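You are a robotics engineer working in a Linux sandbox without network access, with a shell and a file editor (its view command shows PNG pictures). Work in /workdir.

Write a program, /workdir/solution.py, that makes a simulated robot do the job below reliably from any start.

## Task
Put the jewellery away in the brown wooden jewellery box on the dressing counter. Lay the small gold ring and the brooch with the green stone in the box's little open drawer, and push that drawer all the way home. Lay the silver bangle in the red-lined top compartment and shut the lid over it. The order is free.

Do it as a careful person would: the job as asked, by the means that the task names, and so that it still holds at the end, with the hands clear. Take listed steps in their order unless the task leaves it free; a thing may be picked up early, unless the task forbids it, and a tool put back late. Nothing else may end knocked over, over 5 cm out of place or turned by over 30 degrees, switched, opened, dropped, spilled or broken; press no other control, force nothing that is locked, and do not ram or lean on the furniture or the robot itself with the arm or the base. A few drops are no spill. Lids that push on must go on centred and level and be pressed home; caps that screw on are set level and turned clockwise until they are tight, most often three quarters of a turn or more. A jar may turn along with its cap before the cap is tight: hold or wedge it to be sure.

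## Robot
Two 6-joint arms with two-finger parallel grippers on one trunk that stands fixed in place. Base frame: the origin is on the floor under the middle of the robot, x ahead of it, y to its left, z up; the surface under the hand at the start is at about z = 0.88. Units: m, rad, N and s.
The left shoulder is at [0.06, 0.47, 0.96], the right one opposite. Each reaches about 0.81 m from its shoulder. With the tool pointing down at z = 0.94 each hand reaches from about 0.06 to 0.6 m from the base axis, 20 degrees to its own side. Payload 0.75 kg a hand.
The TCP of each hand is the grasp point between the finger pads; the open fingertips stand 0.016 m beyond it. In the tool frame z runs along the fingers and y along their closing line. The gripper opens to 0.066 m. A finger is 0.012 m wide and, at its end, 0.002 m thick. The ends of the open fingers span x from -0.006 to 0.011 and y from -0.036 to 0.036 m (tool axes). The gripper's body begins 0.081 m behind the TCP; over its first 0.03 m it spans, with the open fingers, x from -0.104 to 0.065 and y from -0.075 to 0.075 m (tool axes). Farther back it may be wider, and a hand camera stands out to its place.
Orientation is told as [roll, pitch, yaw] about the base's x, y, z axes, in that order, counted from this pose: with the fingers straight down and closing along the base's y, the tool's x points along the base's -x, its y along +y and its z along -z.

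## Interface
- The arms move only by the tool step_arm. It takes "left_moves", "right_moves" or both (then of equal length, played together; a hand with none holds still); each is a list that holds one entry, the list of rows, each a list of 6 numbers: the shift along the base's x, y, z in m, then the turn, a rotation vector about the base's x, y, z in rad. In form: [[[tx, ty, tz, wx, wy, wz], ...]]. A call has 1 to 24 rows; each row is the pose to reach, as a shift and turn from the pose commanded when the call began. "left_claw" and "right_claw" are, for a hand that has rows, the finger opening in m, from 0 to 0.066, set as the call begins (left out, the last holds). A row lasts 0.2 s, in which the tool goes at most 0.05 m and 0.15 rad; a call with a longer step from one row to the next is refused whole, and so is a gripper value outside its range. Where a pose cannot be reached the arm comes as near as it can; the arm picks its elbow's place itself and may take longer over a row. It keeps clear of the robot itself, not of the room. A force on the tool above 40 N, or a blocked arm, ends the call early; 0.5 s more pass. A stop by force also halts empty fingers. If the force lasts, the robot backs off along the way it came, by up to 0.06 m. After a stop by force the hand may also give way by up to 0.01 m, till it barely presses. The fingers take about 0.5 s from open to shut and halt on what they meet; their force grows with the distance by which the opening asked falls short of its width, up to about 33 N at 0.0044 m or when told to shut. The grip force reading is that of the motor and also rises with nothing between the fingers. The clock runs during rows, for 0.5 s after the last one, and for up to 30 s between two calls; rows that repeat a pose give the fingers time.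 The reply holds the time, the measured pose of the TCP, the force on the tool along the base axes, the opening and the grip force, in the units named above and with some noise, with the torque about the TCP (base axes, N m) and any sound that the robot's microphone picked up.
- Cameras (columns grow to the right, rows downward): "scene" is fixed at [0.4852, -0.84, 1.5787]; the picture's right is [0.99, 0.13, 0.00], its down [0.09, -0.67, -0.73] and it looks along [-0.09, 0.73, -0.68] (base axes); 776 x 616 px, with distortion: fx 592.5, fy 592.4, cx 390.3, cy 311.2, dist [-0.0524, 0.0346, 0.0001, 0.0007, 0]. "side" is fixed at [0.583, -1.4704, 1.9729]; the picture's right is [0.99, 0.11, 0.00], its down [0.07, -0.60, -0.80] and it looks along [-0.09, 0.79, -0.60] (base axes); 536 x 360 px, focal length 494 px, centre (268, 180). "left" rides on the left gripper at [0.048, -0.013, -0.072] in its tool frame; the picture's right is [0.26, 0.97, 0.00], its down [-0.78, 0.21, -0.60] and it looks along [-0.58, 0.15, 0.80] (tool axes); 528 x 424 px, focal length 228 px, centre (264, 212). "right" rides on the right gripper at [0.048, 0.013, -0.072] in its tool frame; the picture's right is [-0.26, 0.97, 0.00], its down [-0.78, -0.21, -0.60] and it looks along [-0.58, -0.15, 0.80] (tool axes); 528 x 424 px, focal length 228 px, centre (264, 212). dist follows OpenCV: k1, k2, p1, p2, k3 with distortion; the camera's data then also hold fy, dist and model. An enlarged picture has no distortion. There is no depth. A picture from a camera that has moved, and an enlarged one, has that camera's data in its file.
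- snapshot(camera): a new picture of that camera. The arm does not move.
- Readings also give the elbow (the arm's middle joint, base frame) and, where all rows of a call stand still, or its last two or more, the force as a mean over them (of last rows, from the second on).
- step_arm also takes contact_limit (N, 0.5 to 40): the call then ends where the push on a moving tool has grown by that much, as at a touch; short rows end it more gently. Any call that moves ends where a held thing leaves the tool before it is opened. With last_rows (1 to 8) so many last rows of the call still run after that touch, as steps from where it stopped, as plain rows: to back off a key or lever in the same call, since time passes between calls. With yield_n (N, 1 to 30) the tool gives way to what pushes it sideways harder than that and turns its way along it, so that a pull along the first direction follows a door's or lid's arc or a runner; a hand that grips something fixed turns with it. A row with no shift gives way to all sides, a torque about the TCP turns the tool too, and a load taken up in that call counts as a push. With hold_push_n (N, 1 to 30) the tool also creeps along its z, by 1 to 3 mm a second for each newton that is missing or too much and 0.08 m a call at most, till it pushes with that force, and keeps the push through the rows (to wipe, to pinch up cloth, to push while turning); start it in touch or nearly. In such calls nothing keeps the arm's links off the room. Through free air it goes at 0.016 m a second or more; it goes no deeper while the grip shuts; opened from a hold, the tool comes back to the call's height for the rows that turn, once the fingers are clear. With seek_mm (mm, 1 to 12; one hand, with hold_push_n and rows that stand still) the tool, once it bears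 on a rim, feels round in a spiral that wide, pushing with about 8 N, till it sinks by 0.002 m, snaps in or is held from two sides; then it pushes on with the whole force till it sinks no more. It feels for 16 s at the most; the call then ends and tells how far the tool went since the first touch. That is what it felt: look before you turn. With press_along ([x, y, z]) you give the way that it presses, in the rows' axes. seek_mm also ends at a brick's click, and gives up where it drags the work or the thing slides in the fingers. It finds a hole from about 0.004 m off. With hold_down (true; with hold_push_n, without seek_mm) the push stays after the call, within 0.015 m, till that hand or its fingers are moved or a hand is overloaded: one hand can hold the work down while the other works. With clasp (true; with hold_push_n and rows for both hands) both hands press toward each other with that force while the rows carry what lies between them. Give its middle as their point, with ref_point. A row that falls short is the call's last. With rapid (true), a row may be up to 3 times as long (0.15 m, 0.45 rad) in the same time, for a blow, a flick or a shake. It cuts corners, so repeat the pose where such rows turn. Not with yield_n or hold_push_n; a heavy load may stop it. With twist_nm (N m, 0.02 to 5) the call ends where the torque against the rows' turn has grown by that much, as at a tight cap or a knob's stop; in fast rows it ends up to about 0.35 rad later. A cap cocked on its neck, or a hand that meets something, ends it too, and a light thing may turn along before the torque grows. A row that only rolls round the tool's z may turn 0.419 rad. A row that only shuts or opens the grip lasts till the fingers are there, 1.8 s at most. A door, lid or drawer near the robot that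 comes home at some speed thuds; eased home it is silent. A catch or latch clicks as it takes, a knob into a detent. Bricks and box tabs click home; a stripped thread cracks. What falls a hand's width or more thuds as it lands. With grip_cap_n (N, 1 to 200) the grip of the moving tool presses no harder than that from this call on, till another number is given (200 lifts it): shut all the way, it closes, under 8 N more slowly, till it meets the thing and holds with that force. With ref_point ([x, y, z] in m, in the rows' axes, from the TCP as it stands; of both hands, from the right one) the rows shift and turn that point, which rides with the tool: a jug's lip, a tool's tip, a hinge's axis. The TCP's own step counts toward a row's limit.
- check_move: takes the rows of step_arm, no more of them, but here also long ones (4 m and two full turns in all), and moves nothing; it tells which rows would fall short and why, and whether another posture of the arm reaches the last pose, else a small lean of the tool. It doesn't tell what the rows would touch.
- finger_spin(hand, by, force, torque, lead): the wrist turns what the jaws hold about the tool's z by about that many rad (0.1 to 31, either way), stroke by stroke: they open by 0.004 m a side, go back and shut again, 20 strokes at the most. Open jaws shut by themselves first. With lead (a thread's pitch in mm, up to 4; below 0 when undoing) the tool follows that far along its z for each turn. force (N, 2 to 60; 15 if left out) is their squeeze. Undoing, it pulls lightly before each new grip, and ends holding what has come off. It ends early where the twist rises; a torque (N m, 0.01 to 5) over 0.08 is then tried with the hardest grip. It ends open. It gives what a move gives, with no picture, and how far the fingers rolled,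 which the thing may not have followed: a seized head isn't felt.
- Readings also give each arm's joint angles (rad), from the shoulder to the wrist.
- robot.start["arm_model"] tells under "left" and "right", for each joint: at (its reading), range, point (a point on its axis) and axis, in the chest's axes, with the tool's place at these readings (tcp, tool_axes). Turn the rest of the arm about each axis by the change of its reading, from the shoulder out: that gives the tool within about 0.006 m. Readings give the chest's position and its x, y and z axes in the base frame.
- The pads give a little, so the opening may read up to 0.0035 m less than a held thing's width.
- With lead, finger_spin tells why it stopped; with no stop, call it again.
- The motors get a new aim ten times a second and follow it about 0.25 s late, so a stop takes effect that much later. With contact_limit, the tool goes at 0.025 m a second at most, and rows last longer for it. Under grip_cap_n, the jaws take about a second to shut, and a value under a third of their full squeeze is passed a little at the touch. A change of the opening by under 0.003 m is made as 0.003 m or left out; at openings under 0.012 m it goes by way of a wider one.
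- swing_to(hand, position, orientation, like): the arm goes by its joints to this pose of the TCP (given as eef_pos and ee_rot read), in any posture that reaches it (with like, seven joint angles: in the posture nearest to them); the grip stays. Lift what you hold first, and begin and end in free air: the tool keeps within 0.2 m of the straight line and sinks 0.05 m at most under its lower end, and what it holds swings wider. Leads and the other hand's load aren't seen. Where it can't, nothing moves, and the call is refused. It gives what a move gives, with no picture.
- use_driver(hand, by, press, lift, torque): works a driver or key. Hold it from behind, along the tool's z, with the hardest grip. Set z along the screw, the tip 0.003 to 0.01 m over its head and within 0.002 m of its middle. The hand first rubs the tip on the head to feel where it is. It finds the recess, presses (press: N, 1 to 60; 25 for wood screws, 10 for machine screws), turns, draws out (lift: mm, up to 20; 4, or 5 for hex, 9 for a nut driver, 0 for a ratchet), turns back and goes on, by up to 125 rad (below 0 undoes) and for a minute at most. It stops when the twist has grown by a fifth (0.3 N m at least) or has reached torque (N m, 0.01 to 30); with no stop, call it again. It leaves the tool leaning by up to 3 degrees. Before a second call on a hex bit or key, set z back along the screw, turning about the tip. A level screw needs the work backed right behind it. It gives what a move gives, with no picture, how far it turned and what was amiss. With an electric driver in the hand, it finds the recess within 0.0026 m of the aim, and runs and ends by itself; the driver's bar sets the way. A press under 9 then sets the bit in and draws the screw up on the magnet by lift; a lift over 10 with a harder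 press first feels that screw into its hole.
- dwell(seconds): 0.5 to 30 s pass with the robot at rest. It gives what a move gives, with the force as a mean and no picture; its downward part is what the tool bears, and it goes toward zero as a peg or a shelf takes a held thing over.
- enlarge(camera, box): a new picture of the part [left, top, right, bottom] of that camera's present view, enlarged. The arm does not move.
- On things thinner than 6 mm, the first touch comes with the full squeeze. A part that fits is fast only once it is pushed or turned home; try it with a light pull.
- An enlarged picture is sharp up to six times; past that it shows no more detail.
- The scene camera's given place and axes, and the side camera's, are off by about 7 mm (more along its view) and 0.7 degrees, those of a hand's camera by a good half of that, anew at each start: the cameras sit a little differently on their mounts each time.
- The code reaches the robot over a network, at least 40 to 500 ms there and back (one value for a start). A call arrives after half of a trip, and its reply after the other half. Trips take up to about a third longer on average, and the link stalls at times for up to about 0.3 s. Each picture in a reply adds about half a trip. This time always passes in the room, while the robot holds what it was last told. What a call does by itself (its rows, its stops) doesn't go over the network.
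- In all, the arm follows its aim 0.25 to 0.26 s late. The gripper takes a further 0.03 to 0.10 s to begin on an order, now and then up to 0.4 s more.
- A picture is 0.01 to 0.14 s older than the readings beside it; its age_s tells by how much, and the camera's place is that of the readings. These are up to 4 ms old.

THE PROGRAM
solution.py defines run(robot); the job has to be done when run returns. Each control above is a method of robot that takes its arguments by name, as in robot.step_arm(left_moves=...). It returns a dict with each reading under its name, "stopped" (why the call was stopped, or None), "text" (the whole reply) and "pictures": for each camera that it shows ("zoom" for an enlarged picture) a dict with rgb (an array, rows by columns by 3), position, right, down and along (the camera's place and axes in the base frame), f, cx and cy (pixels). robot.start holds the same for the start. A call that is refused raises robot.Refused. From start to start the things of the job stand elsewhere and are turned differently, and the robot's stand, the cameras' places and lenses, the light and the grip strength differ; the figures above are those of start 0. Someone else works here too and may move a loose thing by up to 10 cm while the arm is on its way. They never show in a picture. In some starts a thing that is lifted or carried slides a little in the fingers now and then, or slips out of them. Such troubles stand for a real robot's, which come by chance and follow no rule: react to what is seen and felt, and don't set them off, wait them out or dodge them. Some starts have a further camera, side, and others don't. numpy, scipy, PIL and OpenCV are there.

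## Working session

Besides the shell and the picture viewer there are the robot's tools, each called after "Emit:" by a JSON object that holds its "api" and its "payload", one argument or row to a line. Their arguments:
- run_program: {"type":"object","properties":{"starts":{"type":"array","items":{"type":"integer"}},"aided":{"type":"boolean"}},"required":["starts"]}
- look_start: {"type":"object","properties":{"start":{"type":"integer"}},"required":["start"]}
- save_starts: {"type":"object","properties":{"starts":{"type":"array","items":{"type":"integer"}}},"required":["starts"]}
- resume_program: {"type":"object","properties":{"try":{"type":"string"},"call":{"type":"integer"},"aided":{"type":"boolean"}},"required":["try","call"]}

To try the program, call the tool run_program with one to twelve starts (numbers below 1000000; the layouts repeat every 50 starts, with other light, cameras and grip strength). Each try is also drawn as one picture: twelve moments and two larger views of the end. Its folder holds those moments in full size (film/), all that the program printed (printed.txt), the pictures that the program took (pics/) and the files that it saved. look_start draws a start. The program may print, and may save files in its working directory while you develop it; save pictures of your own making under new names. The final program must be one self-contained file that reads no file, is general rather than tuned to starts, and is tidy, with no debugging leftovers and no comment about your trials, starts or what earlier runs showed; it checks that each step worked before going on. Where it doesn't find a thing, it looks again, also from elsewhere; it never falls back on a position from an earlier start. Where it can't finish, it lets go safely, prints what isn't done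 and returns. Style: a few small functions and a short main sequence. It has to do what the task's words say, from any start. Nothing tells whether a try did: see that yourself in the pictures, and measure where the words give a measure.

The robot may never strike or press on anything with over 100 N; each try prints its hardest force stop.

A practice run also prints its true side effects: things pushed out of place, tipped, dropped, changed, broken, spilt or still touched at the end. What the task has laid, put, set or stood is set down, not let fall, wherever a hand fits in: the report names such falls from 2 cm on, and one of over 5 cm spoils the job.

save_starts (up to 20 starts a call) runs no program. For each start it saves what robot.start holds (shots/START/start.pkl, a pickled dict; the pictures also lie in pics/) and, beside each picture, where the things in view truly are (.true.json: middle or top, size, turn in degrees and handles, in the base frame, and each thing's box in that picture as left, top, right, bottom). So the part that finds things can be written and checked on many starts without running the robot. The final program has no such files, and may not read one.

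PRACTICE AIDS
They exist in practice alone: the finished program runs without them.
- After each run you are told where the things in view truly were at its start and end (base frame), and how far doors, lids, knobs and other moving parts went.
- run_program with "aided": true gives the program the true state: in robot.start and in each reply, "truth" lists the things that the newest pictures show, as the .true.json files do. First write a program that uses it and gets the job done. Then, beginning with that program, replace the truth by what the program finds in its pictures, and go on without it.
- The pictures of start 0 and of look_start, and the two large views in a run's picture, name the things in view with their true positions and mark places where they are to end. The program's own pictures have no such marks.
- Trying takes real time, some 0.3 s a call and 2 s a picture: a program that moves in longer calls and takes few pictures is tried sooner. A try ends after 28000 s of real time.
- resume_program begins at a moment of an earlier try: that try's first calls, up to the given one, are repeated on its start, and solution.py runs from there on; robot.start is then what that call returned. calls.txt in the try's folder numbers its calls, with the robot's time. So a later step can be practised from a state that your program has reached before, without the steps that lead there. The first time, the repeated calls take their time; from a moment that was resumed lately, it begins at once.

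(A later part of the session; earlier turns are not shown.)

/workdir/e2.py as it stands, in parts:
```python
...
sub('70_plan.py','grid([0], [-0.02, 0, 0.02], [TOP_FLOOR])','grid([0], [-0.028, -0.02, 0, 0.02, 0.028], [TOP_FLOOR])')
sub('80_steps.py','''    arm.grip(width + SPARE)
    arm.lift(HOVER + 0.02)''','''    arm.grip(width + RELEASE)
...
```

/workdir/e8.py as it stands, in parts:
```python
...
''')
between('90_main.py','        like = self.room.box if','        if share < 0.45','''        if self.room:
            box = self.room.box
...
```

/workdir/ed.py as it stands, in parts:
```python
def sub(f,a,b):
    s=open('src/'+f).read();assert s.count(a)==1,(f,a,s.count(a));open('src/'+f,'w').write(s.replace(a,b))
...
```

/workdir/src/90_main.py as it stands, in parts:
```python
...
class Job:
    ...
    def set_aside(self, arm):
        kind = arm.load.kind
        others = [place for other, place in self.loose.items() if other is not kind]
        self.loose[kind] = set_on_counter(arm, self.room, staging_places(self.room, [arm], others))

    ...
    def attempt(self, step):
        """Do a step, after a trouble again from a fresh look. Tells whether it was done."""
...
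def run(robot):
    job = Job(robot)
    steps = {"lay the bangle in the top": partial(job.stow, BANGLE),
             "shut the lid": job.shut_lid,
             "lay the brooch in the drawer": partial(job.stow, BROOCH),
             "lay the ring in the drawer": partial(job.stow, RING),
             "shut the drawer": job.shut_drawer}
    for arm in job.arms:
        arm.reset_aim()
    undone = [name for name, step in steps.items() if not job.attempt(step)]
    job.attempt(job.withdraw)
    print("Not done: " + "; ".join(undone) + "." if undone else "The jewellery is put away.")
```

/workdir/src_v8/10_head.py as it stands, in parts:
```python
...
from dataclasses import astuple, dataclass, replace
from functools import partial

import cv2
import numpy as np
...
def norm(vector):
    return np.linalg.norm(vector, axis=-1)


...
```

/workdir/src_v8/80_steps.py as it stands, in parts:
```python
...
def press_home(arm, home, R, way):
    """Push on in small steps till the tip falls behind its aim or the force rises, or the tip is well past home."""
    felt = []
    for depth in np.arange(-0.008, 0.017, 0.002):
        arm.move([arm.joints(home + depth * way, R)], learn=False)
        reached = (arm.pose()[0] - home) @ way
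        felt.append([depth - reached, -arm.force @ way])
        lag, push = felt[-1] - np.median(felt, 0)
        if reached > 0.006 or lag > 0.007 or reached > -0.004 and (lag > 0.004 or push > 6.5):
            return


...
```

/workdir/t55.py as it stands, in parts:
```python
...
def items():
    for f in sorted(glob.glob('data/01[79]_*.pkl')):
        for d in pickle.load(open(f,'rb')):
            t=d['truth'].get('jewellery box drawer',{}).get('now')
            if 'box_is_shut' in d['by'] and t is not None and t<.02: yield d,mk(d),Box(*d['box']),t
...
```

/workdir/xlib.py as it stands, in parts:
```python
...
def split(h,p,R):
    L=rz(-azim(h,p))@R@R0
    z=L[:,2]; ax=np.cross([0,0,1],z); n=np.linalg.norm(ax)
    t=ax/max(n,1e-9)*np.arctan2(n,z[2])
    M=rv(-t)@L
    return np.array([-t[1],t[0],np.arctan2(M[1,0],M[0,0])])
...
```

Emit:
{"api": "run_program", "payload": {
  "starts": [101,152,204,256,307,359,410,462,514,566,617,669],
  "aided": true
}}

```text
start 101: the program ran to its end; ended at 512 s after 283 calls; force stops 0; side effects: none; picture: runs/032_start101/film.png
truly, at the start (base frame, m): ring middle [0.575, -0.195, 0.887], turned 180.0 degrees; jewel box drawer top [0.298, 0.21, 0.891], turned -107.0 degrees; brooch middle [0.552, -0.157, 0.887], turned -160.0 degrees; jewellery box drawer middle [0.297, 0.21, 0.895], slid to 0.06 (shut 0.0, open 0.06); bangle middle [0.56, -0.26, 0.888], turned -180.0 degrees; jewel box top [0.359, 0.191, 0.919], turned -107.0 degrees; jewellery box lid middle [0.405, 0.177, 1.0], turned to 85.0 degrees (shut 0.0, open 85.0); jewellery box middle [0.359, 0.191, 0.914], turned -107.0 degrees; toothpaste pump pump middle [0.565, -0.627, 1.027], slid to -0.0 (shut 0.0, open 0.012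); rinse bowl middle [0.568, -0.445, 0.91], turned -180.0 degrees; wax pot middle [0.565, 0.23, 0.908], turned -90.0 degrees; toothpaste pump middle [0.57, -0.63, 0.943], turned -120.0 degrees; night guard middle [0.582, -0.555, 0.885], turned -100.0 degrees; wax warmer dial middle [0.622, 0.23, 0.91], turned to 0.0 degrees (shut 0.0, open 120.0); gel brush middle [0.522, 0.02, 0.888], turned -178.0 degrees; nail tip card middle [0.568, 0.06, 0.885], turned -90.0 degrees
truly, at the end (base frame, m): ring middle [0.352, 0.214, 0.894], turned -147.0 degrees; jewel box drawer top [0.355, 0.192, 0.891], turned -107.0 degrees; brooch middle [0.332, 0.17, 0.894], turned -123.0 degrees; jewellery box drawer middle [0.355, 0.192, 0.895], slid to 0.0 (shut 0.0, open 0.06); bangle middle [0.353, 0.165, 0.923], turned -165.0 degrees; jewel box top [0.359, 0.191, 0.919], turned -107.0 degrees; jewellery box lid middle [0.356, 0.192, 0.953], turned to -0.0 degrees (shut 0.0, open 85.0); toothpaste pump pump middle [0.565, -0.627, 1.027], slid to -0.0 (shut 0.0, open 0.012); toothpaste pump middle [0.57, -0.63, 0.943], turned -120.0 degrees
truly, parts that move: jewellery box drawer slides from 0 (shut) to 60 (open) mm: 60 at the start, -0 to 60 on the way, 0 at the end; jewellery box lid turns from 0 (shut) to 85 (open) degrees: 85 at the start, -0 to 85 on the way, -0 at the end; toothpaste pump pump slides from 0 (shut) to 12 (open) mm: -0 at the start, -0 to -0 on the way, -0 at the end; wax warmer dial turns from 0 (shut) to 120 (open) degrees: 0 at the start, 0 to 0 on the way, 0 at the end; ultrasonic start button slides from 0 (shut) to 3 (open) mm: -0 at the start, -0 to -0 on the way, -0 at the end; ultrasonic cleaner lid turns from 0 (shut) to 105 (open) degrees: -0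 at the start, -0 to -0 on the way, -0 at the end; nail lamp button slides from 0 (shut) to 3 (open) mm: -0 at the start, -0 to -0 on the way, -0 at the end; water flosser dial turns from 0 (shut) to 120 (open) degrees: 0 at the start, 0 to 0 on the way, 0 at the end
The jewellery is put away.

start 152: the program ran to its end; ended at 460 s after 273 calls; force stops 1, the hardest at 40 N; side effects: none; picture: runs/032_start152/film.png
truly, at the start (base frame, m): ring middle [0.575, -0.295, 0.887], turned 180.0 degrees; jewel box drawer top [0.346, 0.214, 0.891], turned -64.0 degrees; brooch middle [0.552, -0.257, 0.887], turned -160.0 degrees; jewellery box drawer middle [0.345, 0.214, 0.895], slid to 0.06 (shut 0.0, open 0.06); bangle middle [0.56, -0.36, 0.888], turned -180.0 degrees; jewel box top [0.403, 0.242, 0.919], turned -64.0 degrees; jewellery box lid middle [0.446, 0.263, 1.0], turned to 85.0 degrees (shut 0.0, open 85.0); jewellery box middle [0.403, 0.242, 0.914], turned -64.0 degrees; rinse bowl middle [0.568, -0.545, 0.91], turned -180.0 degrees; toothpaste pump pump middle [0.565, -0.727, 1.027], slid to -0.0 (shut 0.0, open 0.012); wax pot middle [0.565, 0.13, 0.908], turned -90.0 degrees; trinket dish middle [0.56, -0.315, 0.887], turned -90.0 degrees; face cloth middle [0.564, 0.32, 0.886], its own corners [[0.611, 0.421, 0.883], [0.61, 0.42, 0.889], [0.602, 0.223, 0.889], [0.608, 0.222, 0.883]], 54% lying open; wax warmer dial middle [0.622, 0.13, 0.91], turned to 0.0 degrees (shut 0.0, open 120.0); ultrasonic start button middle [0.634, -0.335, 0.918], slid to -0.0 (shut 0.0, open 0.003); toothpaste pump middle [0.57, -0.73, 0.943], turned -120.0 degrees
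truly, at the end (base frame, m): ring middle [0.4, 0.22, 0.894], turned -112.0 degrees; brooch middle [0.377, 0.262, 0.894], turned -101.0 degrees; jewellery box drawer middle [0.404, 0.244, 0.895], slid to 0.0 (shut 0.0, open 0.06); bangle middle [0.419, 0.224, 0.923], turned -122.0 degrees; jewel box top [0.408, 0.246, 0.919], turned -65.0 degrees; jewellery box lid middle [0.405, 0.245, 0.953], turned to -0.0 degrees (shut 0.0, open 85.0); toothpaste pump pump middle [0.565, -0.727, 1.027], slid to -0.0 (shut 0.0, open 0.012)
truly, parts that move: jewellery box drawer slides from 0 (shut) to 60 (open) mm: 60 at the start, -0 to 60 on the way, 0 at the end; jewellery box lid turns from 0 (shut) to 85 (open) degrees: 85 at the start, -0 to 85 on the way, -0 at the end; toothpaste pump pump slides from 0 (shut) to 12 (open) mm: -0 at the start, -0 to -0 on the way, -0 at the end; wax warmer dial turns from 0 (shut) to 120 (open) degrees: 0 at the start, 0 to 0 on the way, 0 at the end; ultrasonic start button slides from 0 (shut) to 3 (open) mm: -0 at the start, -0 to -0 on the way, -0 at the end; facial steamer switch slides from 0 (shut) to 12 (open) mm: 0 at the start, 0 to 0 on the way, 0 at the end; wax warmer lid turns from 0 (shut) to 105 (open) degrees: -0 at the start, -0 to -0 on the way, -0 at the end; ultrasonic cleaner lid turns from 0 (shut) to 105 (open) degrees: -0 at the start, -0 to -0 on the way, -0 at the end
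Trouble: the right arm was stopped: stopped in row 1 (right hand): the force on the tool passed its limit at 40 N (the readings are from after the stop); the commanded pose is now the measured one.
The jewellery is put away.

start 204: the program ran to its end; ended at 453 s after 279 calls; force stops 0; side effects: none; picture: runs/032_start204/film.png
truly, at the start (base frame, m): ring middle [0.575, -0.195, 0.887], turned 180.0 degrees; jewel box drawer top [0.319, 0.207, 0.891], turned -170.0 degrees; brooch middle [0.552, -0.157, 0.887], turned -160.0 degrees; jewellery box drawer middle [0.318, 0.208, 0.895], slid to 0.06 (shut 0.0, open 0.06); bangle middle [0.56, -0.26, 0.888], turned -180.0 degrees; jewel box top [0.33, 0.144, 0.919], turned -170.0 degrees; jewellery box lid middle [0.339, 0.097, 1.0], turned to 85.0 degrees (shut 0.0, open 85.0); jewellery box middle [0.33, 0.144, 0.914], turned -170.0 degrees; toothpaste pump pump middle [0.565, -0.627, 1.027], slid to -0.0 (shut 0.0, open 0.012); wax pot middle [0.565, 0.23, 0.908], turned -90.0 degrees; rinse bowl middle [0.568, -0.445, 0.91], turned -180.0 degrees; gel brush middle [0.522, 0.02, 0.888], turned -178.0 degrees; toothpaste pump middle [0.57, -0.63, 0.943], turned -120.0 degrees; nail tip card middle [0.568, 0.06, 0.885], turned -90.0 degrees; wax warmer dial middle [0.622, 0.23, 0.91], turned to 0.0 degrees (shut 0.0, open 120.0); night guard middle [0.582, -0.555, 0.885], turned -100.0 degrees
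truly, at the end (base frame, m): ring middle [0.307, 0.155, 0.894], turned -138.0 degrees; jewel box drawer top [0.329, 0.148, 0.891], turned -170.0 degrees; brooch middle [0.354, 0.165, 0.894], turned -129.0 degrees; jewellery box drawer middle [0.329, 0.149, 0.895], slid to 0.0 (shut 0.0, open 0.06); bangle middle [0.333, 0.143, 0.923], turned 98.0 degrees; jewel box top [0.33, 0.144, 0.919], turned -170.0 degrees; jewellery box lid middle [0.33, 0.147, 0.953], turned to -0.0 degrees (shut 0.0, open 85.0); toothpaste pump pump middle [0.565, -0.627, 1.027], slid to -0.0 (shut 0.0, open 0.012)
truly, parts that move: jewellery box drawer slides from 0 (shut) to 60 (open) mm: 60 at the start, -0 to 60 on the way, 0 at the end; jewellery box lid turns from 0 (shut) to 85 (open) degrees: 85 at the start, -0 to 85 on the way, -0 at the end; toothpaste pump pump slides from 0 (shut) to 12 (open) mm: -0 at the start, -0 to -0 on the way, -0 at the end; wax warmer dial turns from 0 (shut) to 120 (open) degrees: 0 at the start, 0 to 0 on the way, 0 at the end; wax warmer lid turns from 0 (shut) to 105 (open) degrees: -0 at the start, -0 to -0 on the way, -0 at the end; ultrasonic start button slides from 0 (shut) to 3 (open) mm: -0 at the start, -0 to -0 on the way, -0 at the end; ultrasonic cleaner lid turns from 0 (shut) to 105 (open) degrees: -0 at the start, -0 to -0 on the way, -0 at the end; nail lamp button slides from 0 (shut) to 3 (open) mm: -0 at the start, -0 to -0 on the way, -0 at the end
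The jewellery is put away.

start 256: the program ran to its end; ended at 379 s after 185 calls; force stops 0; side effects: none; picture: runs/032_start256/film.png
truly, at the start (base frame, m): ring middle [0.575, -0.345, 0.887], turned 180.0 degrees; jewel box drawer top [0.307, -0.013, 0.891], turned -61.0 degrees; brooch middle [0.552, -0.307, 0.887], turned -160.0 degrees; jewellery box drawer middle [0.307, -0.014, 0.895], slid to 0.06 (shut 0.0, open 0.06); bangle middle [0.56, -0.41, 0.888], turned 180.0 degrees; jewel box top [0.363, 0.018, 0.919], turned -61.0 degrees; jewellery box lid middle [0.405, 0.041, 1.0], turned to 85.0 degrees (shut 0.0, open 85.0); jewellery box middle [0.363, 0.018, 0.914], turned -61.0 degrees; heated roller middle [0.57, 0.51, 0.91], turned 180.0 degrees; gel brush middle [0.522, -0.13, 0.888], turned -178.0 degrees; nail gel pot middle [0.59, -0.185, 0.891], turned 180.0 degrees; heated roller set switch middle [0.624, 0.501, 0.9], slid to -0.0 (shut 0.0, open 0.012); nail tip card middle [0.568, -0.09, 0.885], turned -90.0 degrees; trinket dish middle [0.56, -0.365, 0.887], turned -90.0 degrees; face cloth middle [0.565, 0.27, 0.886], its own corners [[0.612, 0.371, 0.883], [0.61, 0.369, 0.889], [0.603, 0.173, 0.889], [0.608, 0.172, 0.883]], 54% lying open; heated roller middle [0.673, 0.465, 0.95], turned 180.0 degrees
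truly, at the end (base frame, m): ring middle [0.366, -0.013, 0.894], turned -131.0 degrees; jewel box drawer top [0.363, 0.019, 0.891], turned -63.0 degrees; brooch middle [0.34, 0.037, 0.894], turned -130.0 degrees; jewellery box drawer middle [0.362, 0.019, 0.895], slid to 0.0 (shut 0.0, open 0.06); bangle middle [0.381, -0.001, 0.923], turned -126.0 degrees; jewel box top [0.366, 0.021, 0.919], turned -63.0 degrees; jewellery box lid middle [0.364, 0.019, 0.953], turned to -0.0 degrees (shut 0.0, open 85.0)
truly, parts that move: jewellery box drawer slides from 0 (shut) to 60 (open) mm: 60 at the start, -0 to 60 on the way, 0 at the end; jewellery box lid turns from 0 (shut) to 85 (open) degrees: 85 at the start, -0 to 85 on the way, -0 at the end; heated roller set switch slides from 0 (shut) to 12 (open) mm: -0 at the start, -0 to -0 on the way, -0 at the end; straightener arm turns from 0 (shut) to 8 (open) degrees: -0 at the start, -0 to -0 on the way, -0 at the end; heated roller set lid turns from 0 (shut) to 95 (open) degrees: -0 at the start, -0 to -0 on the way, -0 at the end; wax warmer dial turns from 0 (shut) to 120 (open) degrees: 0 at the start, 0 to 0 on the way, 0 at the end; nail lamp button slides from 0 (shut) to 3 (open) mm: -0 at the start, -0 to -0 on the way, -0 at the end; wax warmer lid turns from 0 (shut) to 105 (open) degrees: -0 at the start, -0 to -0 on the way, -0 at the end
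The jewellery is put away.

start 307: the program ran to its end; ended at 429 s after 269 calls; force stops 0; side effects: none; picture: runs/032_start307/film.png
truly, at the start (base frame, m): ring middle [0.525, -0.245, 0.887], turned 180.0 degrees; jewel box drawer top [0.371, 0.172, 0.891], turned 106.0 degrees; brooch middle [0.502, -0.207, 0.887], turned -160.0 degrees; jewellery box drawer middle [0.372, 0.172, 0.895], slid to 0.06 (shut 0.0, open 0.06); bangle middle [0.51, -0.31, 0.888], turned -180.0 degrees; jewel box top [0.31, 0.154, 0.919], turned 106.0 degrees; jewellery box lid middle [0.264, 0.141, 1.0], turned to 85.0 degrees (shut 0.0, open 85.0); jewellery box middle [0.31, 0.154, 0.914], turned 106.0 degrees; toothpaste pump pump middle [0.515, -0.677, 1.027], slid to -0.0 (shut 0.0, open 0.012); rinse bowl middle [0.518, -0.495, 0.91], turned -180.0 degrees; wax pot middle [0.515, 0.18, 0.908], turned -90.0 degrees; toothpaste pump middle [0.52, -0.68, 0.943], turned -120.0 degrees; gel brush middle [0.472, -0.03, 0.888], turned -178.0 degrees; night guard middle [0.532, -0.605, 0.885], turned -100.0 degrees; nail tip card middle [0.518, 0.01, 0.885], turned -90.0 degrees; wax warmer dial middle [0.572, 0.18, 0.91], turned to 0.0 degrees (shut 0.0, open 120.0)
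truly, at the end (base frame, m): ring middle [0.315, 0.177, 0.894], turned -143.0 degrees; brooch middle [0.337, 0.133, 0.894], turned -113.0 degrees; jewellery box drawer middle [0.314, 0.156, 0.895], slid to 0.0 (shut 0.0, open 0.06); bangle middle [0.314, 0.128, 0.923], turned -138.0 degrees; jewel box top [0.31, 0.154, 0.919], turned 106.0 degrees; jewellery box lid middle [0.313, 0.155, 0.953], turned to -0.0 degrees (shut 0.0, open 85.0); toothpaste pump pump middle [0.515, -0.677, 1.027], slid to -0.0 (shut 0.0, open 0.012); toothpaste pump middle [0.52, -0.68, 0.943], turned -120.0 degrees; heated roller middle [0.52, 0.61, 0.91], turned -180.0 degrees; rinse bowl middle [0.518, -0.495, 0.91], turned -180.0 degrees; night guard middle [0.532, -0.605, 0.885], turned -100.0 degrees
truly, parts that move: jewellery box drawer slides from 0 (shut) to 60 (open) mm: 60 at the start, -0 to 60 on the way, 0 at the end; jewellery box lid turns from 0 (shut) to 85 (open) degrees: 85 at the start, -0 to 85 on the way, -0 at the end; toothpaste pump pump slides from 0 (shut) to 12 (open) mm: -0 at the start, -0 to -0 on the way, -0 at the end; wax warmer dial turns from 0 (shut) to 120 (open) degrees: 0 at the start, 0 to 0 on the way, 0 at the end; wax warmer lid turns from 0 (shut) to 105 (open) degrees: -0 at the start, -0 to -0 on the way, -0 at the end; nail lamp button slides from 0 (shut) to 3 (open) mm: -0 at the start, -0 to -0 on the way, -0 at the end; ultrasonic start button slides from 0 (shut) to 3 (open) mm: -0 at the start, -0 to -0 on the way, -0 at the end; ultrasonic cleaner lid turns from 0 (shut) to 105 (open) degrees: -0 at the start, -0 to -0 on the way, -0 at the end
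The jewellery is put away.

start 359: the program ran to its end; ended at 428 s after 282 calls; force stops 1, the hardest at 40 N; side effects: none; picture: runs/032_start359/film.png
truly, at the start (base frame, m): ring middle [0.575, -0.295, 0.887], turned 180.0 degrees; jewel box drawer top [0.356, 0.171, 0.891], turned -56.0 degrees; brooch middle [0.552, -0.257, 0.887], turned -160.0 degrees; jewellery box drawer middle [0.356, 0.171, 0.895], slid to 0.06 (shut 0.0, open 0.06); bangle middle [0.56, -0.36, 0.888], turned -180.0 degrees; jewel box top [0.409, 0.207, 0.919], turned -56.0 degrees; jewellery box lid middle [0.449, 0.234, 1.0], turned to 85.0 degrees (shut 0.0, open 85.0); jewellery box middle [0.409, 0.207, 0.914], turned -56.0 degrees; rinse bowl middle [0.568, -0.545, 0.91], turned -180.0 degrees; toothpaste pump pump middle [0.565, -0.727, 1.027], slid to -0.0 (shut 0.0, open 0.012); wax pot middle [0.565, 0.13, 0.908], turned -90.0 degrees; trinket dish middle [0.56, -0.315, 0.887], turned -90.0 degrees; ultrasonic start button middle [0.634, -0.335, 0.918], slid to -0.0 (shut 0.0, open 0.003); toothpaste pump middle [0.57, -0.73, 0.943], turned -120.0 degrees; night guard middle [0.582, -0.655, 0.885], turned -100.0 degrees; wax warmer dial middle [0.622, 0.13, 0.91], turned to 0.0 degrees (shut 0.0, open 120.0)
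truly, at the end (base frame, m): ring middle [0.388, 0.219, 0.894], turned -113.0 degrees; jewel box drawer top [0.409, 0.208, 0.891], turned -57.0 degrees; brooch middle [0.414, 0.177, 0.894], turned -82.0 degrees; jewellery box drawer middle [0.409, 0.207, 0.895], slid to 0.0 (shut 0.0, open 0.06); bangle middle [0.416, 0.212, 0.923], turned -60.0 degrees; jewel box top [0.413, 0.21, 0.919], turned -57.0 degrees; jewellery box lid middle [0.41, 0.208, 0.953], turned to -0.0 degrees (shut 0.0, open 85.0); toothpaste pump pump middle [0.565, -0.727, 1.027], slid to -0.0 (shut 0.0, open 0.012)
truly, parts that move: jewellery box drawer slides from 0 (shut) to 60 (open) mm: 60 at the start, -0 to 60 on the way, 0 at the end; jewellery box lid turns from 0 (shut) to 85 (open) degrees: 85 at the start, -0 to 85 on the way, -0 at the end; toothpaste pump pump slides from 0 (shut) to 12 (open) mm: -0 at the start, -0 to -0 on the way, -0 at the end; ultrasonic start button slides from 0 (shut) to 3 (open) mm: -0 at the start, -0 to -0 on the way, -0 at the end; wax warmer dial turns from 0 (shut) to 120 (open) degrees: 0 at the start, 0 to 0 on the way, 0 at the end; wax warmer lid turns from 0 (shut) to 105 (open) degrees: -0 at the start, -0 to -0 on the way, -0 at the end; ultrasonic cleaner lid turns from 0 (shut) to 105 (open) degrees: -0 at the start, -0 to -0 on the way, -0 at the end; nail lamp button slides from 0 (shut) to 3 (open) mm: -0 at the start, -0 to -0 on the way, -0 at the end
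Trouble: the right arm was stopped: stopped in row 1 (right hand): the force on the tool passed its limit at 40 N (the readings are from after the stop); the commanded pose is now the measured one.
The jewellery is put away.

start 410: the program ran to its end; ended at 513 s after 292 calls; force stops 0; side effects: none; picture: runs/032_start410/film.png
truly, at the start (base frame, m): ring middle [0.525, -0.145, 0.887], turned 180.0 degrees; jewel box drawer top [0.355, 0.149, 0.891], turned 96.0 degrees; brooch middle [0.502, -0.107, 0.887], turned -160.0 degrees; jewellery box drawer middle [0.355, 0.149, 0.895], slid to 0.06 (shut 0.0, open 0.06); bangle middle [0.51, -0.21, 0.888], turned -180.0 degrees; jewel box top [0.291, 0.143, 0.919], turned 96.0 degrees; jewellery box lid middle [0.243, 0.138, 1.0], turned to 85.0 degrees (shut 0.0, open 85.0); jewellery box middle [0.291, 0.143, 0.914], turned 96.0 degrees; wax pot middle [0.515, 0.28, 0.908], turned -90.0 degrees; gel brush middle [0.472, 0.07, 0.888], turned -178.0 degrees; nail tip card middle [0.518, 0.11, 0.885], turned -90.0 degrees; trinket dish middle [0.51, -0.165, 0.887], turned -90.0 degrees; wax warmer dial middle [0.572, 0.28, 0.91], turned to 0.0 degrees (shut 0.0, open 120.0); nail gel pot middle [0.54, 0.015, 0.891], turned 180.0 degrees; ultrasonic start button middle [0.584, -0.185, 0.918], slid to -0.0 (shut 0.0, open 0.003); wax warmer lid middle [0.662, 0.28, 1.004], turned to -0.0 degrees (shut 0.0, open 105.0)
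truly, at the end (base frame, m): ring middle [0.311, 0.116, 0.894], turned -166.0 degrees; jewel box drawer top [0.294, 0.145, 0.891], turned 96.0 degrees; brooch middle [0.306, 0.175, 0.894], turned 145.0 degrees; jewellery box drawer middle [0.294, 0.145, 0.895], slid to 0.0 (shut 0.0, open 0.06); bangle middle [0.288, 0.118, 0.923], turned -156.0 degrees; jewel box top [0.29, 0.144, 0.919], turned 96.0 degrees; jewellery box lid middle [0.293, 0.145, 0.953], turned to -0.0 degrees (shut 0.0, open 85.0); toothpaste pump pump middle [0.515, -0.577, 1.027], slid to -0.0 (shut 0.0, open 0.012); toothpaste pump middle [0.52, -0.58, 0.943], turned -120.0 degrees; heated roller middle [0.52, 0.71, 0.91], turned -180.0 degrees; face cloth middle [0.514, 0.47, 0.886], its own corners [[0.561, 0.571, 0.883], [0.56, 0.57, 0.889], [0.552, 0.373, 0.889], [0.558, 0.372, 0.883]], 54% lying open; night guard middle [0.532, -0.505, 0.885], turned -100.0 degrees
truly, parts that move: jewellery box drawer slides from 0 (shut) to 60 (open) mm: 60 at the start, -0 to 60 on the way, 0 at the end; jewellery box lid turns from 0 (shut) to 85 (open) degrees: 85 at the start, -0 to 85 on the way, -0 at the end; wax warmer dial turns from 0 (shut) to 120 (open) degrees: 0 at the start, 0 to 0 on the way, 0 at the end; ultrasonic start button slides from 0 (shut) to 3 (open) mm: -0 at the start, -0 to -0 on the way, -0 at the end; wax warmer lid turns from 0 (shut) to 105 (open) degrees: -0 at the start, -0 to -0 on the way, -0 at the end; toothpaste pump pump slides from 0 (shut) to 12 (open) mm: -0 at the start, -0 to -0 on the way, -0 at the end; nail lamp button slides from 0 (shut) to 3 (open) mm: -0 at the start, -0 to -0 on the way, -0 at the end; ultrasonic cleaner lid turns from 0 (shut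) to 105 (open) degrees: -0 at the start, -0 to -0 on the way, -0 at the end
The jewellery is put away.

start 462: the program ran to its end; ended at 563 s after 288 calls; force stops 0; side effects: none; picture: runs/032_start462/film.png
truly, at the start (base frame, m): ring middle [0.525, -0.345, 0.887], turned 180.0 degrees; jewel box drawer top [0.417, 0.019, 0.891], turned 118.0 degrees; brooch middle [0.502, -0.307, 0.887], turned -160.0 degrees; jewellery box drawer middle [0.418, 0.02, 0.895], slid to 0.06 (shut 0.0, open 0.06); bangle middle [0.51, -0.41, 0.888], turned -180.0 degrees; jewel box top [0.361, -0.011, 0.919], turned 118.0 degrees; jewellery box lid middle [0.319, -0.034, 1.0], turned to 85.0 degrees (shut 0.0, open 85.0); heated roller middle [0.52, 0.51, 0.91], turned -180.0 degrees; jewellery box middle [0.361, -0.011, 0.914], turned 118.0 degrees; gel brush middle [0.472, -0.13, 0.888], turned -178.0 degrees; heated roller set switch middle [0.574, 0.501, 0.9], slid to -0.0 (shut 0.0, open 0.012); nail gel pot middle [0.54, -0.185, 0.891], turned 180.0 degrees; heated roller middle [0.623, 0.465, 0.95], turned 180.0 degrees; heated roller middle [0.623, 0.517, 0.95], turned 180.0 degrees; heated roller middle [0.623, 0.413, 0.95], turned 180.0 degrees; trinket dish middle [0.51, -0.365, 0.887], turned -90.0 degrees
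truly, at the end (base frame, m): ring middle [0.383, -0.023, 0.894], turned -174.0 degrees; jewel box drawer top [0.365, -0.009, 0.891], turned 118.0 degrees; brooch middle [0.365, 0.021, 0.894], turned 172.0 degrees; jewellery box drawer middle [0.365, -0.009, 0.895], slid to 0.0 (shut 0.0, open 0.06); bangle middle [0.36, -0.009, 0.923], turned 146.0 degrees; jewel box top [0.361, -0.011, 0.919], turned 118.0 degrees; jewellery box lid middle [0.364, -0.009, 0.953], turned to -0.0 degrees (shut 0.0, open 85.0); toothpaste pump pump middle [0.515, -0.777, 1.027], slid to -0.0 (shut 0.0, open 0.012); rinse bowl middle [0.518, -0.595, 0.91], turned -180.0 degrees; heated roller middle [0.52, 0.51, 0.91], turned -180.0 degrees; toothpaste pump middle [0.52, -0.78, 0.943], turned -120.0 degrees
truly, parts that move: jewellery box drawer slides from 0 (shut) to 60 (open) mm: 60 at the start, -0 to 60 on the way, 0 at the end; jewellery box lid turns from 0 (shut) to 85 (open) degrees: 85 at the start, -0 to 85 on the way, -0 at the end; heated roller set switch slides from 0 (shut) to 12 (open) mm: -0 at the start, -0 to -0 on the way, -0 at the end; heated roller set lid turns from 0 (shut) to 95 (open) degrees: -0 at the start, -0 to -0 on the way, -0 at the end; straightener arm turns from 0 (shut) to 8 (open) degrees: -0 at the start, -0 to -0 on the way, -0 at the end; toothpaste pump pump slides from 0 (shut) to 12 (open) mm: -0 at the start, -0 to -0 on the way, -0 at the end; nail lamp button slides from 0 (shut) to 3 (open) mm: -0 at the start, -0 to -0 on the way, -0 at the end; wax warmer dial turns from 0 (shut) to 120 (open) degrees: 0 at the start, 0 to 0 on the way, 0 at the end
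The jewellery is put away.

start 514: the program ran to its end; ended at 307 s after 165 calls; force stops 0; side effects: none; picture: runs/032_start514/film.png
truly, at the start (base frame, m): ring middle [0.525, -0.295, 0.887], turned 180.0 degrees; jewel box drawer top [0.297, -0.049, 0.891], turned -60.0 degrees; brooch middle [0.502, -0.257, 0.887], turned -160.0 degrees; jewellery box drawer middle [0.297, -0.049, 0.895], slid to 0.06 (shut 0.0, open 0.06); bangle middle [0.51, -0.36, 0.888], turned -180.0 degrees; jewel box top [0.353, -0.017, 0.919], turned -60.0 degrees; jewellery box lid middle [0.395, 0.007, 1.0], turned to 85.0 degrees (shut 0.0, open 85.0); trinket dish middle [0.51, -0.315, 0.887], turned -90.0 degrees; heated roller middle [0.52, 0.56, 0.91], turned -180.0 degrees; ultrasonic start button middle [0.584, -0.335, 0.918], slid to -0.0 (shut 0.0, open 0.003); gel brush middle [0.472, -0.08, 0.888], turned -178.0 degrees; jewellery box middle [0.353, -0.017, 0.914], turned -60.0 degrees; face cloth middle [0.514, 0.32, 0.886], its own corners [[0.561, 0.421, 0.883], [0.56, 0.42, 0.889], [0.552, 0.223, 0.889], [0.558, 0.222, 0.883]], 54% lying open; nail gel pot middle [0.54, -0.135, 0.891], turned 180.0 degrees; ultrasonic cleaner lid middle [0.656, -0.315, 0.993], turned to -0.0 degrees (shut 0.0, open 105.0); heated roller middle [0.623, 0.463, 0.95], turned 180.0 degrees
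truly, at the end (base frame, m): ring middle [0.332, -0.006, 0.894], turned -171.0 degrees; jewel box drawer top [0.35, -0.018, 0.891], turned -61.0 degrees; brooch middle [0.356, -0.048, 0.894], turned 173.0 degrees; jewellery box drawer middle [0.35, -0.019, 0.895], slid to 0.0 (shut 0.0, open 0.06); bangle middle [0.371, -0.039, 0.923], turned -125.0 degrees; jewel box top [0.354, -0.016, 0.919], turned -61.0 degrees; jewellery box lid middle [0.351, -0.018, 0.953], turned to -0.0 degrees (shut 0.0, open 85.0); rinse bowl middle [0.518, -0.545, 0.91], turned -180.0 degrees; heated roller middle [0.52, 0.56, 0.91], turned -180.0 degrees
truly, parts that move: jewellery box drawer slides from 0 (shut) to 60 (open) mm: 60 at the start, -0 to 60 on the way, 0 at the end; jewellery box lid turns from 0 (shut) to 85 (open) degrees: 85 at the start, -0 to 85 on the way, -0 at the end; ultrasonic start button slides from 0 (shut) to 3 (open) mm: -0 at the start, -0 to -0 on the way, -0 at the end; ultrasonic cleaner lid turns from 0 (shut) to 105 (open) degrees: -0 at the start, -0 to -0 on the way, -0 at the end; heated roller set switch slides from 0 (shut) to 12 (open) mm: -0 at the start, -0 to -0 on the way, -0 at the end; facial steamer switch slides from 0 (shut) to 12 (open) mm: 0 at the start, 0 to 0 on the way, 0 at the end; heated roller set lid turns from 0 (shut) to 95 (open) degrees: -0 at the start, -0 to -0 on the way, -0 at the end; nail lamp button slides from 0 (shut) to 3 (open) mm: -0 at the start, -0 to -0 on the way, -0 at the end
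The jewellery is put away.

start 566: the program ran to its end; ended at 440 s after 270 calls; force stops 0; side effects: none; picture: runs/032_start566/film.png
truly, at the start (base frame, m): ring middle [0.525, -0.345, 0.887], turned 180.0 degrees; jewel box drawer top [0.328, 0.008, 0.891], turned 176.0 degrees; brooch middle [0.502, -0.307, 0.887], turned -160.0 degrees; jewellery box drawer middle [0.328, 0.008, 0.895], slid to 0.06 (shut 0.0, open 0.06); bangle middle [0.51, -0.41, 0.888], turned 180.0 degrees; jewel box top [0.323, -0.056, 0.919], turned 176.0 degrees; jewellery box lid middle [0.319, -0.104, 1.0], turned to 85.0 degrees (shut 0.0, open 85.0); jewellery box middle [0.323, -0.056, 0.914], turned 176.0 degrees; heated roller middle [0.52, 0.51, 0.91], turned 180.0 degrees; gel brush middle [0.472, -0.13, 0.888], turned -178.0 degrees; nail gel pot middle [0.54, -0.185, 0.891], turned 180.0 degrees; nail tip card middle [0.518, -0.09, 0.885], turned -90.0 degrees; heated roller set switch middle [0.574, 0.501, 0.9], slid to -0.0 (shut 0.0, open 0.012); heated roller middle [0.623, 0.465, 0.95], turned 180.0 degrees; heated roller middle [0.623, 0.517, 0.95], turned 180.0 degrees; heated roller middle [0.623, 0.413, 0.95], turned 180.0 degrees
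truly, at the end (base frame, m): ring middle [0.297, -0.039, 0.894], turned 52.0 degrees; brooch middle [0.352, -0.043, 0.894], turned -163.0 degrees; jewellery box drawer middle [0.325, -0.053, 0.895], slid to 0.0 (shut 0.0, open 0.06); bangle middle [0.299, -0.058, 0.923], turned 131.0 degrees; jewel box top [0.324, -0.058, 0.919], turned 175.0 degrees; jewellery box lid middle [0.324, -0.055, 0.953], turned to -0.0 degrees (shut 0.0, open 85.0); toothpaste pump pump middle [0.515, -0.777, 1.027], slid to -0.0 (shut 0.0, open 0.012); rinse bowl middle [0.518, -0.595, 0.91], turned 180.0 degrees; heated roller middle [0.52, 0.51, 0.91], turned 180.0 degrees; toothpaste pump middle [0.52, -0.78, 0.943], turned -120.0 degrees
truly, parts that move: jewellery box drawer slides from 0 (shut) to 60 (open) mm: 60 at the start, -0 to 60 on the way, 0 at the end; jewellery box lid turns from 0 (shut) to 85 (open) degrees: 85 at the start, -0 to 85 on the way, -0 at the end; heated roller set switch slides from 0 (shut) to 12 (open) mm: -0 at the start, -0 to -0 on the way, -0 at the end; heated roller set lid turns from 0 (shut) to 95 (open) degrees: -0 at the start, -0 to -0 on the way, -0 at the end; straightener arm turns from 0 (shut) to 8 (open) degrees: -0 at the start, -0 to -0 on the way, -0 at the end; toothpaste pump pump slides from 0 (shut) to 12 (open) mm: -0 at the start, -0 to -0 on the way, -0 at the end; wax warmer dial turns from 0 (shut) to 120 (open) degrees: 0 at the start, 0 to 0 on the way, 0 at the end; wax warmer lid turns from 0 (shut) to 105 (open) degrees: -0 at the start, -0 to -0 on the way, -0 at the end
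Trouble: the right arm was stopped: stopped in row 17 (right hand): the held thing left the tool; the commanded pose is now the measured one.
The jewellery is put away.

start 617: the program ran to its end; ended at 296 s after 176 calls; force stops 0; side effects: none; picture: runs/032_start617/film.png
truly, at the start (base frame, m): ring middle [0.525, -0.395, 0.887], turned 180.0 degrees; jewel box drawer top [0.289, 0.025, 0.891], turned 16.0 degrees; brooch middle [0.502, -0.357, 0.887], turned -160.0 degrees; jewellery box drawer middle [0.29, 0.025, 0.895], slid to 0.06 (shut 0.0, open 0.06); bangle middle [0.51, -0.46, 0.888], turned -180.0 degrees; jewel box top [0.272, 0.087, 0.919], turned 16.0 degrees; jewellery box lid middle [0.259, 0.133, 1.0], turned to 85.0 degrees (shut 0.0, open 85.0); heated roller middle [0.52, 0.46, 0.91], turned -180.0 degrees; gel brush middle [0.472, -0.18, 0.888], turned -178.0 degrees; nail tip card middle [0.518, -0.14, 0.885], turned -90.0 degrees; nail gel pot middle [0.54, -0.235, 0.891], turned 180.0 degrees; heated roller middle [0.623, 0.467, 0.95], turned 180.0 degrees; straightener arm middle [0.585, 0.59, 0.926], turned to -0.0 degrees (shut 0.0, open 8.0); heated roller middle [0.623, 0.415, 0.95], turned 180.0 degrees; jewellery box middle [0.272, 0.087, 0.914], turned 16.0 degrees; heated roller middle [0.623, 0.363, 0.95], turned 180.0 degrees
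truly, at the end (base frame, m): ring middle [0.247, 0.063, 0.894], turned -101.0 degrees; jewel box drawer top [0.273, 0.083, 0.891], turned 16.0 degrees; brooch middle [0.305, 0.079, 0.894], turned -113.0 degrees; jewellery box drawer middle [0.273, 0.082, 0.895], slid to 0.0 (shut 0.0, open 0.06); bangle middle [0.27, 0.09, 0.923], turned -105.0 degrees; jewel box top [0.272, 0.087, 0.919], turned 16.0 degrees; jewellery box lid middle [0.273, 0.084, 0.953], turned to -0.0 degrees (shut 0.0, open 85.0); rinse bowl middle [0.518, -0.645, 0.91], turned -180.0 degrees; heated roller middle [0.52, 0.46, 0.91], turned -180.0 degrees; hair dryer filter grille middle [0.51, 0.762, 0.924], turned to -0.0 degrees (shut 0.0, open 110.0); toothpaste pump pump middle [0.515, -0.827, 1.027], slid to -0.0 (shut 0.0, open 0.012)
truly, parts that move: jewellery box drawer slides from 0 (shut) to 60 (open) mm: 60 at the start, -0 to 60 on the way, 0 at the end; jewellery box lid turns from 0 (shut) to 85 (open) degrees: 85 at the start, -0 to 85 on the way, -0 at the end; straightener arm turns from 0 (shut) to 8 (open) degrees: -0 at the start, -0 to -0 on the way, -0 at the end; heated roller set lid turns from 0 (shut) to 95 (open) degrees: -0 at the start, -0 to -0 on the way, -0 at the end; hair dryer filter grille turns from 0 (shut) to 110 (open) degrees: -0 at the start, -0 to -0 on the way, -0 at the end; wax warmer dial turns from 0 (shut) to 120 (open) degrees: 0 at the start, 0 to 0 on the way, 0 at the end; wax warmer lid turns from 0 (shut) to 105 (open) degrees: -0 at the start, -0 to -0 on the way, -0 at the end; ultrasonic start button slides from 0 (shut) to 3 (open) mm: -0 at the start, -0 to -0 on the way, -0 at the end
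The jewellery is put away.

start 669: the program ran to its end; ended at 475 s after 284 calls; force stops 0; side effects: none; picture: runs/032_start669/film.png
truly, at the start (base frame, m): ring middle [0.525, -0.145, 0.887], turned 180.0 degrees; jewel box drawer top [0.381, 0.159, 0.891], turned 77.0 degrees; brooch middle [0.502, -0.107, 0.887], turned -160.0 degrees; jewellery box drawer middle [0.382, 0.159, 0.895], slid to 0.06 (shut 0.0, open 0.06); bangle middle [0.51, -0.21, 0.888], turned -180.0 degrees; jewel box top [0.319, 0.173, 0.919], turned 77.0 degrees; jewellery box lid middle [0.272, 0.184, 1.0], turned to 85.0 degrees (shut 0.0, open 85.0); jewellery box middle [0.319, 0.173, 0.914], turned 77.0 degrees; toothpaste pump pump middle [0.515, -0.577, 1.027], slid to -0.0 (shut 0.0, open 0.012); toothpaste pump middle [0.52, -0.58, 0.943], turned -120.0 degrees; rinse bowl middle [0.518, -0.395, 0.91], turned -180.0 degrees; wax pot middle [0.515, 0.28, 0.908], turned -90.0 degrees; gel brush middle [0.472, 0.07, 0.888], turned -178.0 degrees; nail tip card middle [0.518, 0.11, 0.885], turned -90.0 degrees; night guard middle [0.532, -0.505, 0.885], turned -100.0 degrees; wax warmer dial middle [0.572, 0.28, 0.91], turned to 0.0 degrees (shut 0.0, open 120.0)
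truly, at the end (base frame, m): ring middle [0.324, 0.143, 0.894], turned -127.0 degrees; jewel box drawer top [0.32, 0.174, 0.891], turned 78.0 degrees; brooch middle [0.338, 0.199, 0.894], turned -113.0 degrees; jewellery box drawer middle [0.321, 0.174, 0.895], slid to 0.0 (shut 0.0, open 0.06); bangle middle [0.31, 0.15, 0.923], turned -170.0 degrees; jewel box top [0.316, 0.175, 0.919], turned 78.0 degrees; jewellery box lid middle [0.319, 0.174, 0.953], turned to -0.0 degrees (shut 0.0, open 85.0); toothpaste pump middle [0.52, -0.58, 0.943], turned -120.0 degrees; heated roller middle [0.52, 0.71, 0.91], turned -180.0 degrees; face cloth middle [0.514, 0.47, 0.886], its own corners [[0.561, 0.571, 0.883], [0.56, 0.57, 0.889], [0.552, 0.373, 0.889], [0.558, 0.372, 0.883]], 54% lying open
truly, parts that move: jewellery box drawer slides from 0 (shut) to 60 (open) mm: 60 at the start, -0 to 60 on the way, 0 at the end; jewellery box lid turns from 0 (shut) to 85 (open) degrees: 85 at the start, -0 to 85 on the way, -0 at the end; toothpaste pump pump slides from 0 (shut) to 12 (open) mm: -0 at the start, -0 to -0 on the way, -0 at the end; wax warmer dial turns from 0 (shut) to 120 (open) degrees: 0 at the start, 0 to 0 on the way, 0 at the end; wax warmer lid turns from 0 (shut) to 105 (open) degrees: -0 at the start, -0 to -0 on the way, -0 at the end; nail lamp button slides from 0 (shut) to 3 (open) mm: -0 at the start, -0 to -0 on the way, -0 at the end; ultrasonic start button slides from 0 (shut) to 3 (open) mm: -0 at the start, -0 to -0 on the way, -0 at the end; ultrasonic cleaner lid turns from 0 (shut) to 105 (open) degrees: -0 at the start, -0 to -0 on the way, -0 at the end
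The jewellery is put away.
```

```bash
cd /workdir; for s in 152 359; do echo == $s; grep -B9 -A1 TROUBLE runs/032_start$s/trace.txt | cut -c1-190; done; echo == 566;  grep -B3 -A4 TROUBLE runs/032_start566/trace.txt | cut -c1-190; for d in runs/032_*; do echo $d $(grep HEARD $d/trace.txt | cut -c1-90 | tr '\n' '|'); done
```

```text
== 152
252 411.2     mv r 1 tip [349.7 208.6 892.5] e [-1.3  0.5 -2.6] F [-11. -31.   2.] bear -6.3 bend 0.64
253 412.1     mv r 1 tip [350.6 209.2 892.3] e [-2.2  0.2 -2.8] F [-11. -30.   2.] bear -6.7 bend 0.64
254 413.1     mv r 1 tip [351.9 209.9 892.1] e [-2.7  0.1 -3. ] F [-11. -30.   1.] bear -7.3 bend 0.63
255 414.1     mv r 1 tip [354.5 211.2 892.3] e [-2.   0.6 -2.8] F [-12. -30.   2.] bear -6.3 bend 0.60
256 415.1     mv r 1 tip [356.1 211.5 892.2] e [-2.2  0.  -2.9] F [-11. -30.   2.] bear -6.1 bend 0.59
257 416.0     mv r 1 tip [357.8 212.7 892.2] e [-2.3  0.4 -2.9] F [-10. -31.   2.] bear -6.9 bend 0.57
258 417.0     mv r 1 tip [358.3 214.1 891.6] e [-3.6  0.9 -3.5] F [-14. -32.   2.] bear -7.0 bend 0.55
259 417.9     mv r 1 tip [358.8 215.3 891.1] e [-4.9  1.3 -4. ] F [-14. -32.   2.] bear -6.4 bend 0.54
260 418.9     mv r 1 tip [359.3 216.6 890.8] e [-6.2  1.8 -4.3] F [-15. -36.   2.] bear -7.4 bend 0.52
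261 420.2 TROUBLE in send the right arm was stopped: stopped in row 1 (right hand): the force on the tool passed its limit at 40 N (the readings are from after the stop); the commanded pose 
263 422.5     mv r 1 tip [357.5 219.3 911.6] e [ -0.8   1.4 -11.1] F [ 4. 11. -7.] bear -12.1 bend 0.42
== 359
261 382.9     mv r 1 tip [332.6 138.6 912.1] e [-1.3 -0.2  1.3] F [ -8. -20.  -0.] bear -9.0 bend 0.95
262 383.8     mv r 1 tip [341.8 149.5 893.7] e [-0.5 -0.6 -0.2] F [ -9. -22.  -1.] bear -9.5 bend 0.88
263 386.6     mv r 5 tip [362.  163.1 893.1] e [-0.4 -0.6 -1.4] F [-10. -24.   3.] bear -6.3 bend 0.85
264 387.4     mv r 1 tip [363.5 164.1 893.2] e [-0.5 -0.7 -1.3] F [-10. -28.   1.] bear -7.6 bend 0.84
265 388.2     mv r 1 tip [364.9 164.9 893.3] e [-0.8 -1.1 -1.2] F [-13. -30.  -1.] bear -9.2 bend 0.83
266 389.0     mv r 1 tip [367.  166.1 893.3] e [-0.3 -1.  -1.2] F [-12. -30.  -1.] bear -9.3 bend 0.82
267 389.8     mv r 1 tip [369.1 167.8 893.3] e [ 0.1 -0.4 -1.2] F [-12. -29.   0.] bear -8.1 bend 0.80
268 390.5     mv r 1 tip [370.  168.2 893.5] e [-0.6 -1.1 -1.1] F [-13. -31.   1.] bear -7.8 bend 0.79
269 391.3     mv r 1 tip [370.6 169.5 892.9] e [-1.8 -0.9 -1.6] F [-16. -35.   1.] bear -8.3 bend 0.78
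270 392.3 TROUBLE in send the right arm was stopped: stopped in row 1 (right hand): the force on the tool passed its limit at 40 N (the readings are from after the stop); the commanded pose 
272 394.3     mv r 1 tip [370.1 169.7 918.2] e [ 1.4 -0.5 -6.2] F [-0. -2. -9.] bear -14.6 bend 0.71
== 566
144 235.1     mv r 1 tip [ 518.5 -349.5  916.5] e [-1.2  0.5 -2.4] F [ -1.  -1. -10.] bear -18.5 bend 1.47
144 235.1 took [-0.5  0.  -1.1] 0.0221
144 235.1 LAY right [315.4 -58.  957.5] local [ 0.   0.  77.5] (yaw -165 roll 0 pitch 22) askew 0
145 239.5 TROUBLE in send the right arm was stopped: stopped in row 17 (right hand): the held thing left the tool; the commanded pose is now the measured one
147 241.7     mv r 1 tip [ 311.9 -132.1 1007.7] e [-1.2  0.  -0.1] F [ 1. -1. -9.] bear -18.9 bend 1.39
149 249.3     mv r 36 tip [ 148.9 -586.2 1088.7] e [-2.9  2.9  1.9] F [ 7. -4.  7.] bear -26.6 bend 1.86
150 249.3 survey [314.9 -57.5] yaw 85.7 drawer 60.0 lid 0.3 [0.79, 0.8, 0.82, 0.82, 0.22, 0.31, 0.71, 0.71, 0.17, 0.37, 0.7, 0.63, 0.27, 0.22, 0.56, 0.55, 0.35, 0.16, 0.8, 0.77, 0.47, 0.13] 
151 259.2     mv r 36 tip [ 313.4 -161.7  980. ] e [-0.7 -3.6 -0.7] F [-10.  -9.  -4.] bear -14.0 bend 1.63
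runs/032_start101 83 158.3 HEARD heard: thud|
runs/032_start152 85 148.2 HEARD heard: thud|
runs/032_start204 90 159.9 HEARD heard: thud|
runs/032_start256 57 125.0 HEARD heard: thud|
runs/032_start307
runs/032_start359
runs/032_start410 89 162.2 HEARD heard: thud|
runs/032_start462
runs/032_start514 47 92.4 HEARD heard: thud|
runs/032_start566 50 90.3 HEARD heard: thud|
runs/032_start617 53 100.0 HEARD heard: thud|
runs/032_start669
```

```bash
cd /workdir; cp -r src src_v9; cat ed.py; python - <<'E'
from ed import *
sub('80_steps.py',"""        if reached > 0.006 or lag > 0.007 or reached > -0.004 and (lag > 0.004 or push > 6.5):""",
"""        if reached > 0.006 or lag > 0.007 or reached > -0.004 and (lag > 0.004 or push > 6.5 or norm(arm.force) > 37):""")
sub('90_main.py',"""    undone = [name for name, step in steps.items() if not job.attempt(step)]
    job.attempt(job.withdraw)
    print("Not done: " + "; ".join(undone) + "." if undone else "The jewellery is put away.")""",
"""    undone = list(dropwhile(lambda name: job.attempt(steps[name]), steps))
    job.attempt(job.withdraw)
    print("Not done: " + "; ".join(undone) + "." if undone else "The jewellery is put away.")""")
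sub('10_head.py',"from functools import partial\n","from functools import partial\nfrom itertools import dropwhile\n")
sub('90_main.py',"""            others = [place for other, place in self.loose.items() if other is not kind]
            arm, middle, R, spot""","""            if kind in self.fallen:
                self.fallen[kind] = self.loose[kind]
            others = [place for other, place in self.loose.items() if other is not kind]
            arm, middle, R, spot""")
E
sh build.sh; (python t24.py "range(0,20)" /tmp/a.pk > o1.txt 2>&1 &) ; python t24.py "range(20,40)" /tmp/b.pk > o2.txt 2>&1; sleep 20; cat o1.txt o2.txt | python -c "
import sys,re
for l in sys.stdin:
    print(l.split()[0],[ (p[:2],re.findall(r'([RL])\d+>(\S+) .*?z (\d+)',p)) for p in l.split(' ',1)[1].split(' | ') if ':' in p[:3]].__repr__().replace(\"'\",''))
"
```

```text
def sub(f,a,b):
    s=open('src/'+f).read();assert s.count(a)==1,(f,a,s.count(a));open('src/'+f,'w').write(s.replace(a,b))
def between(f,a,b,new):
    s=open('src/'+f).read();i=s.index(a);j=s.index(b,i);open('src/'+f,'w').write(s[:i]+new+s[j:])
Still running in the background as job /tmp/bash_jobs.1000/151a152dcda5 (pid 4431).
```

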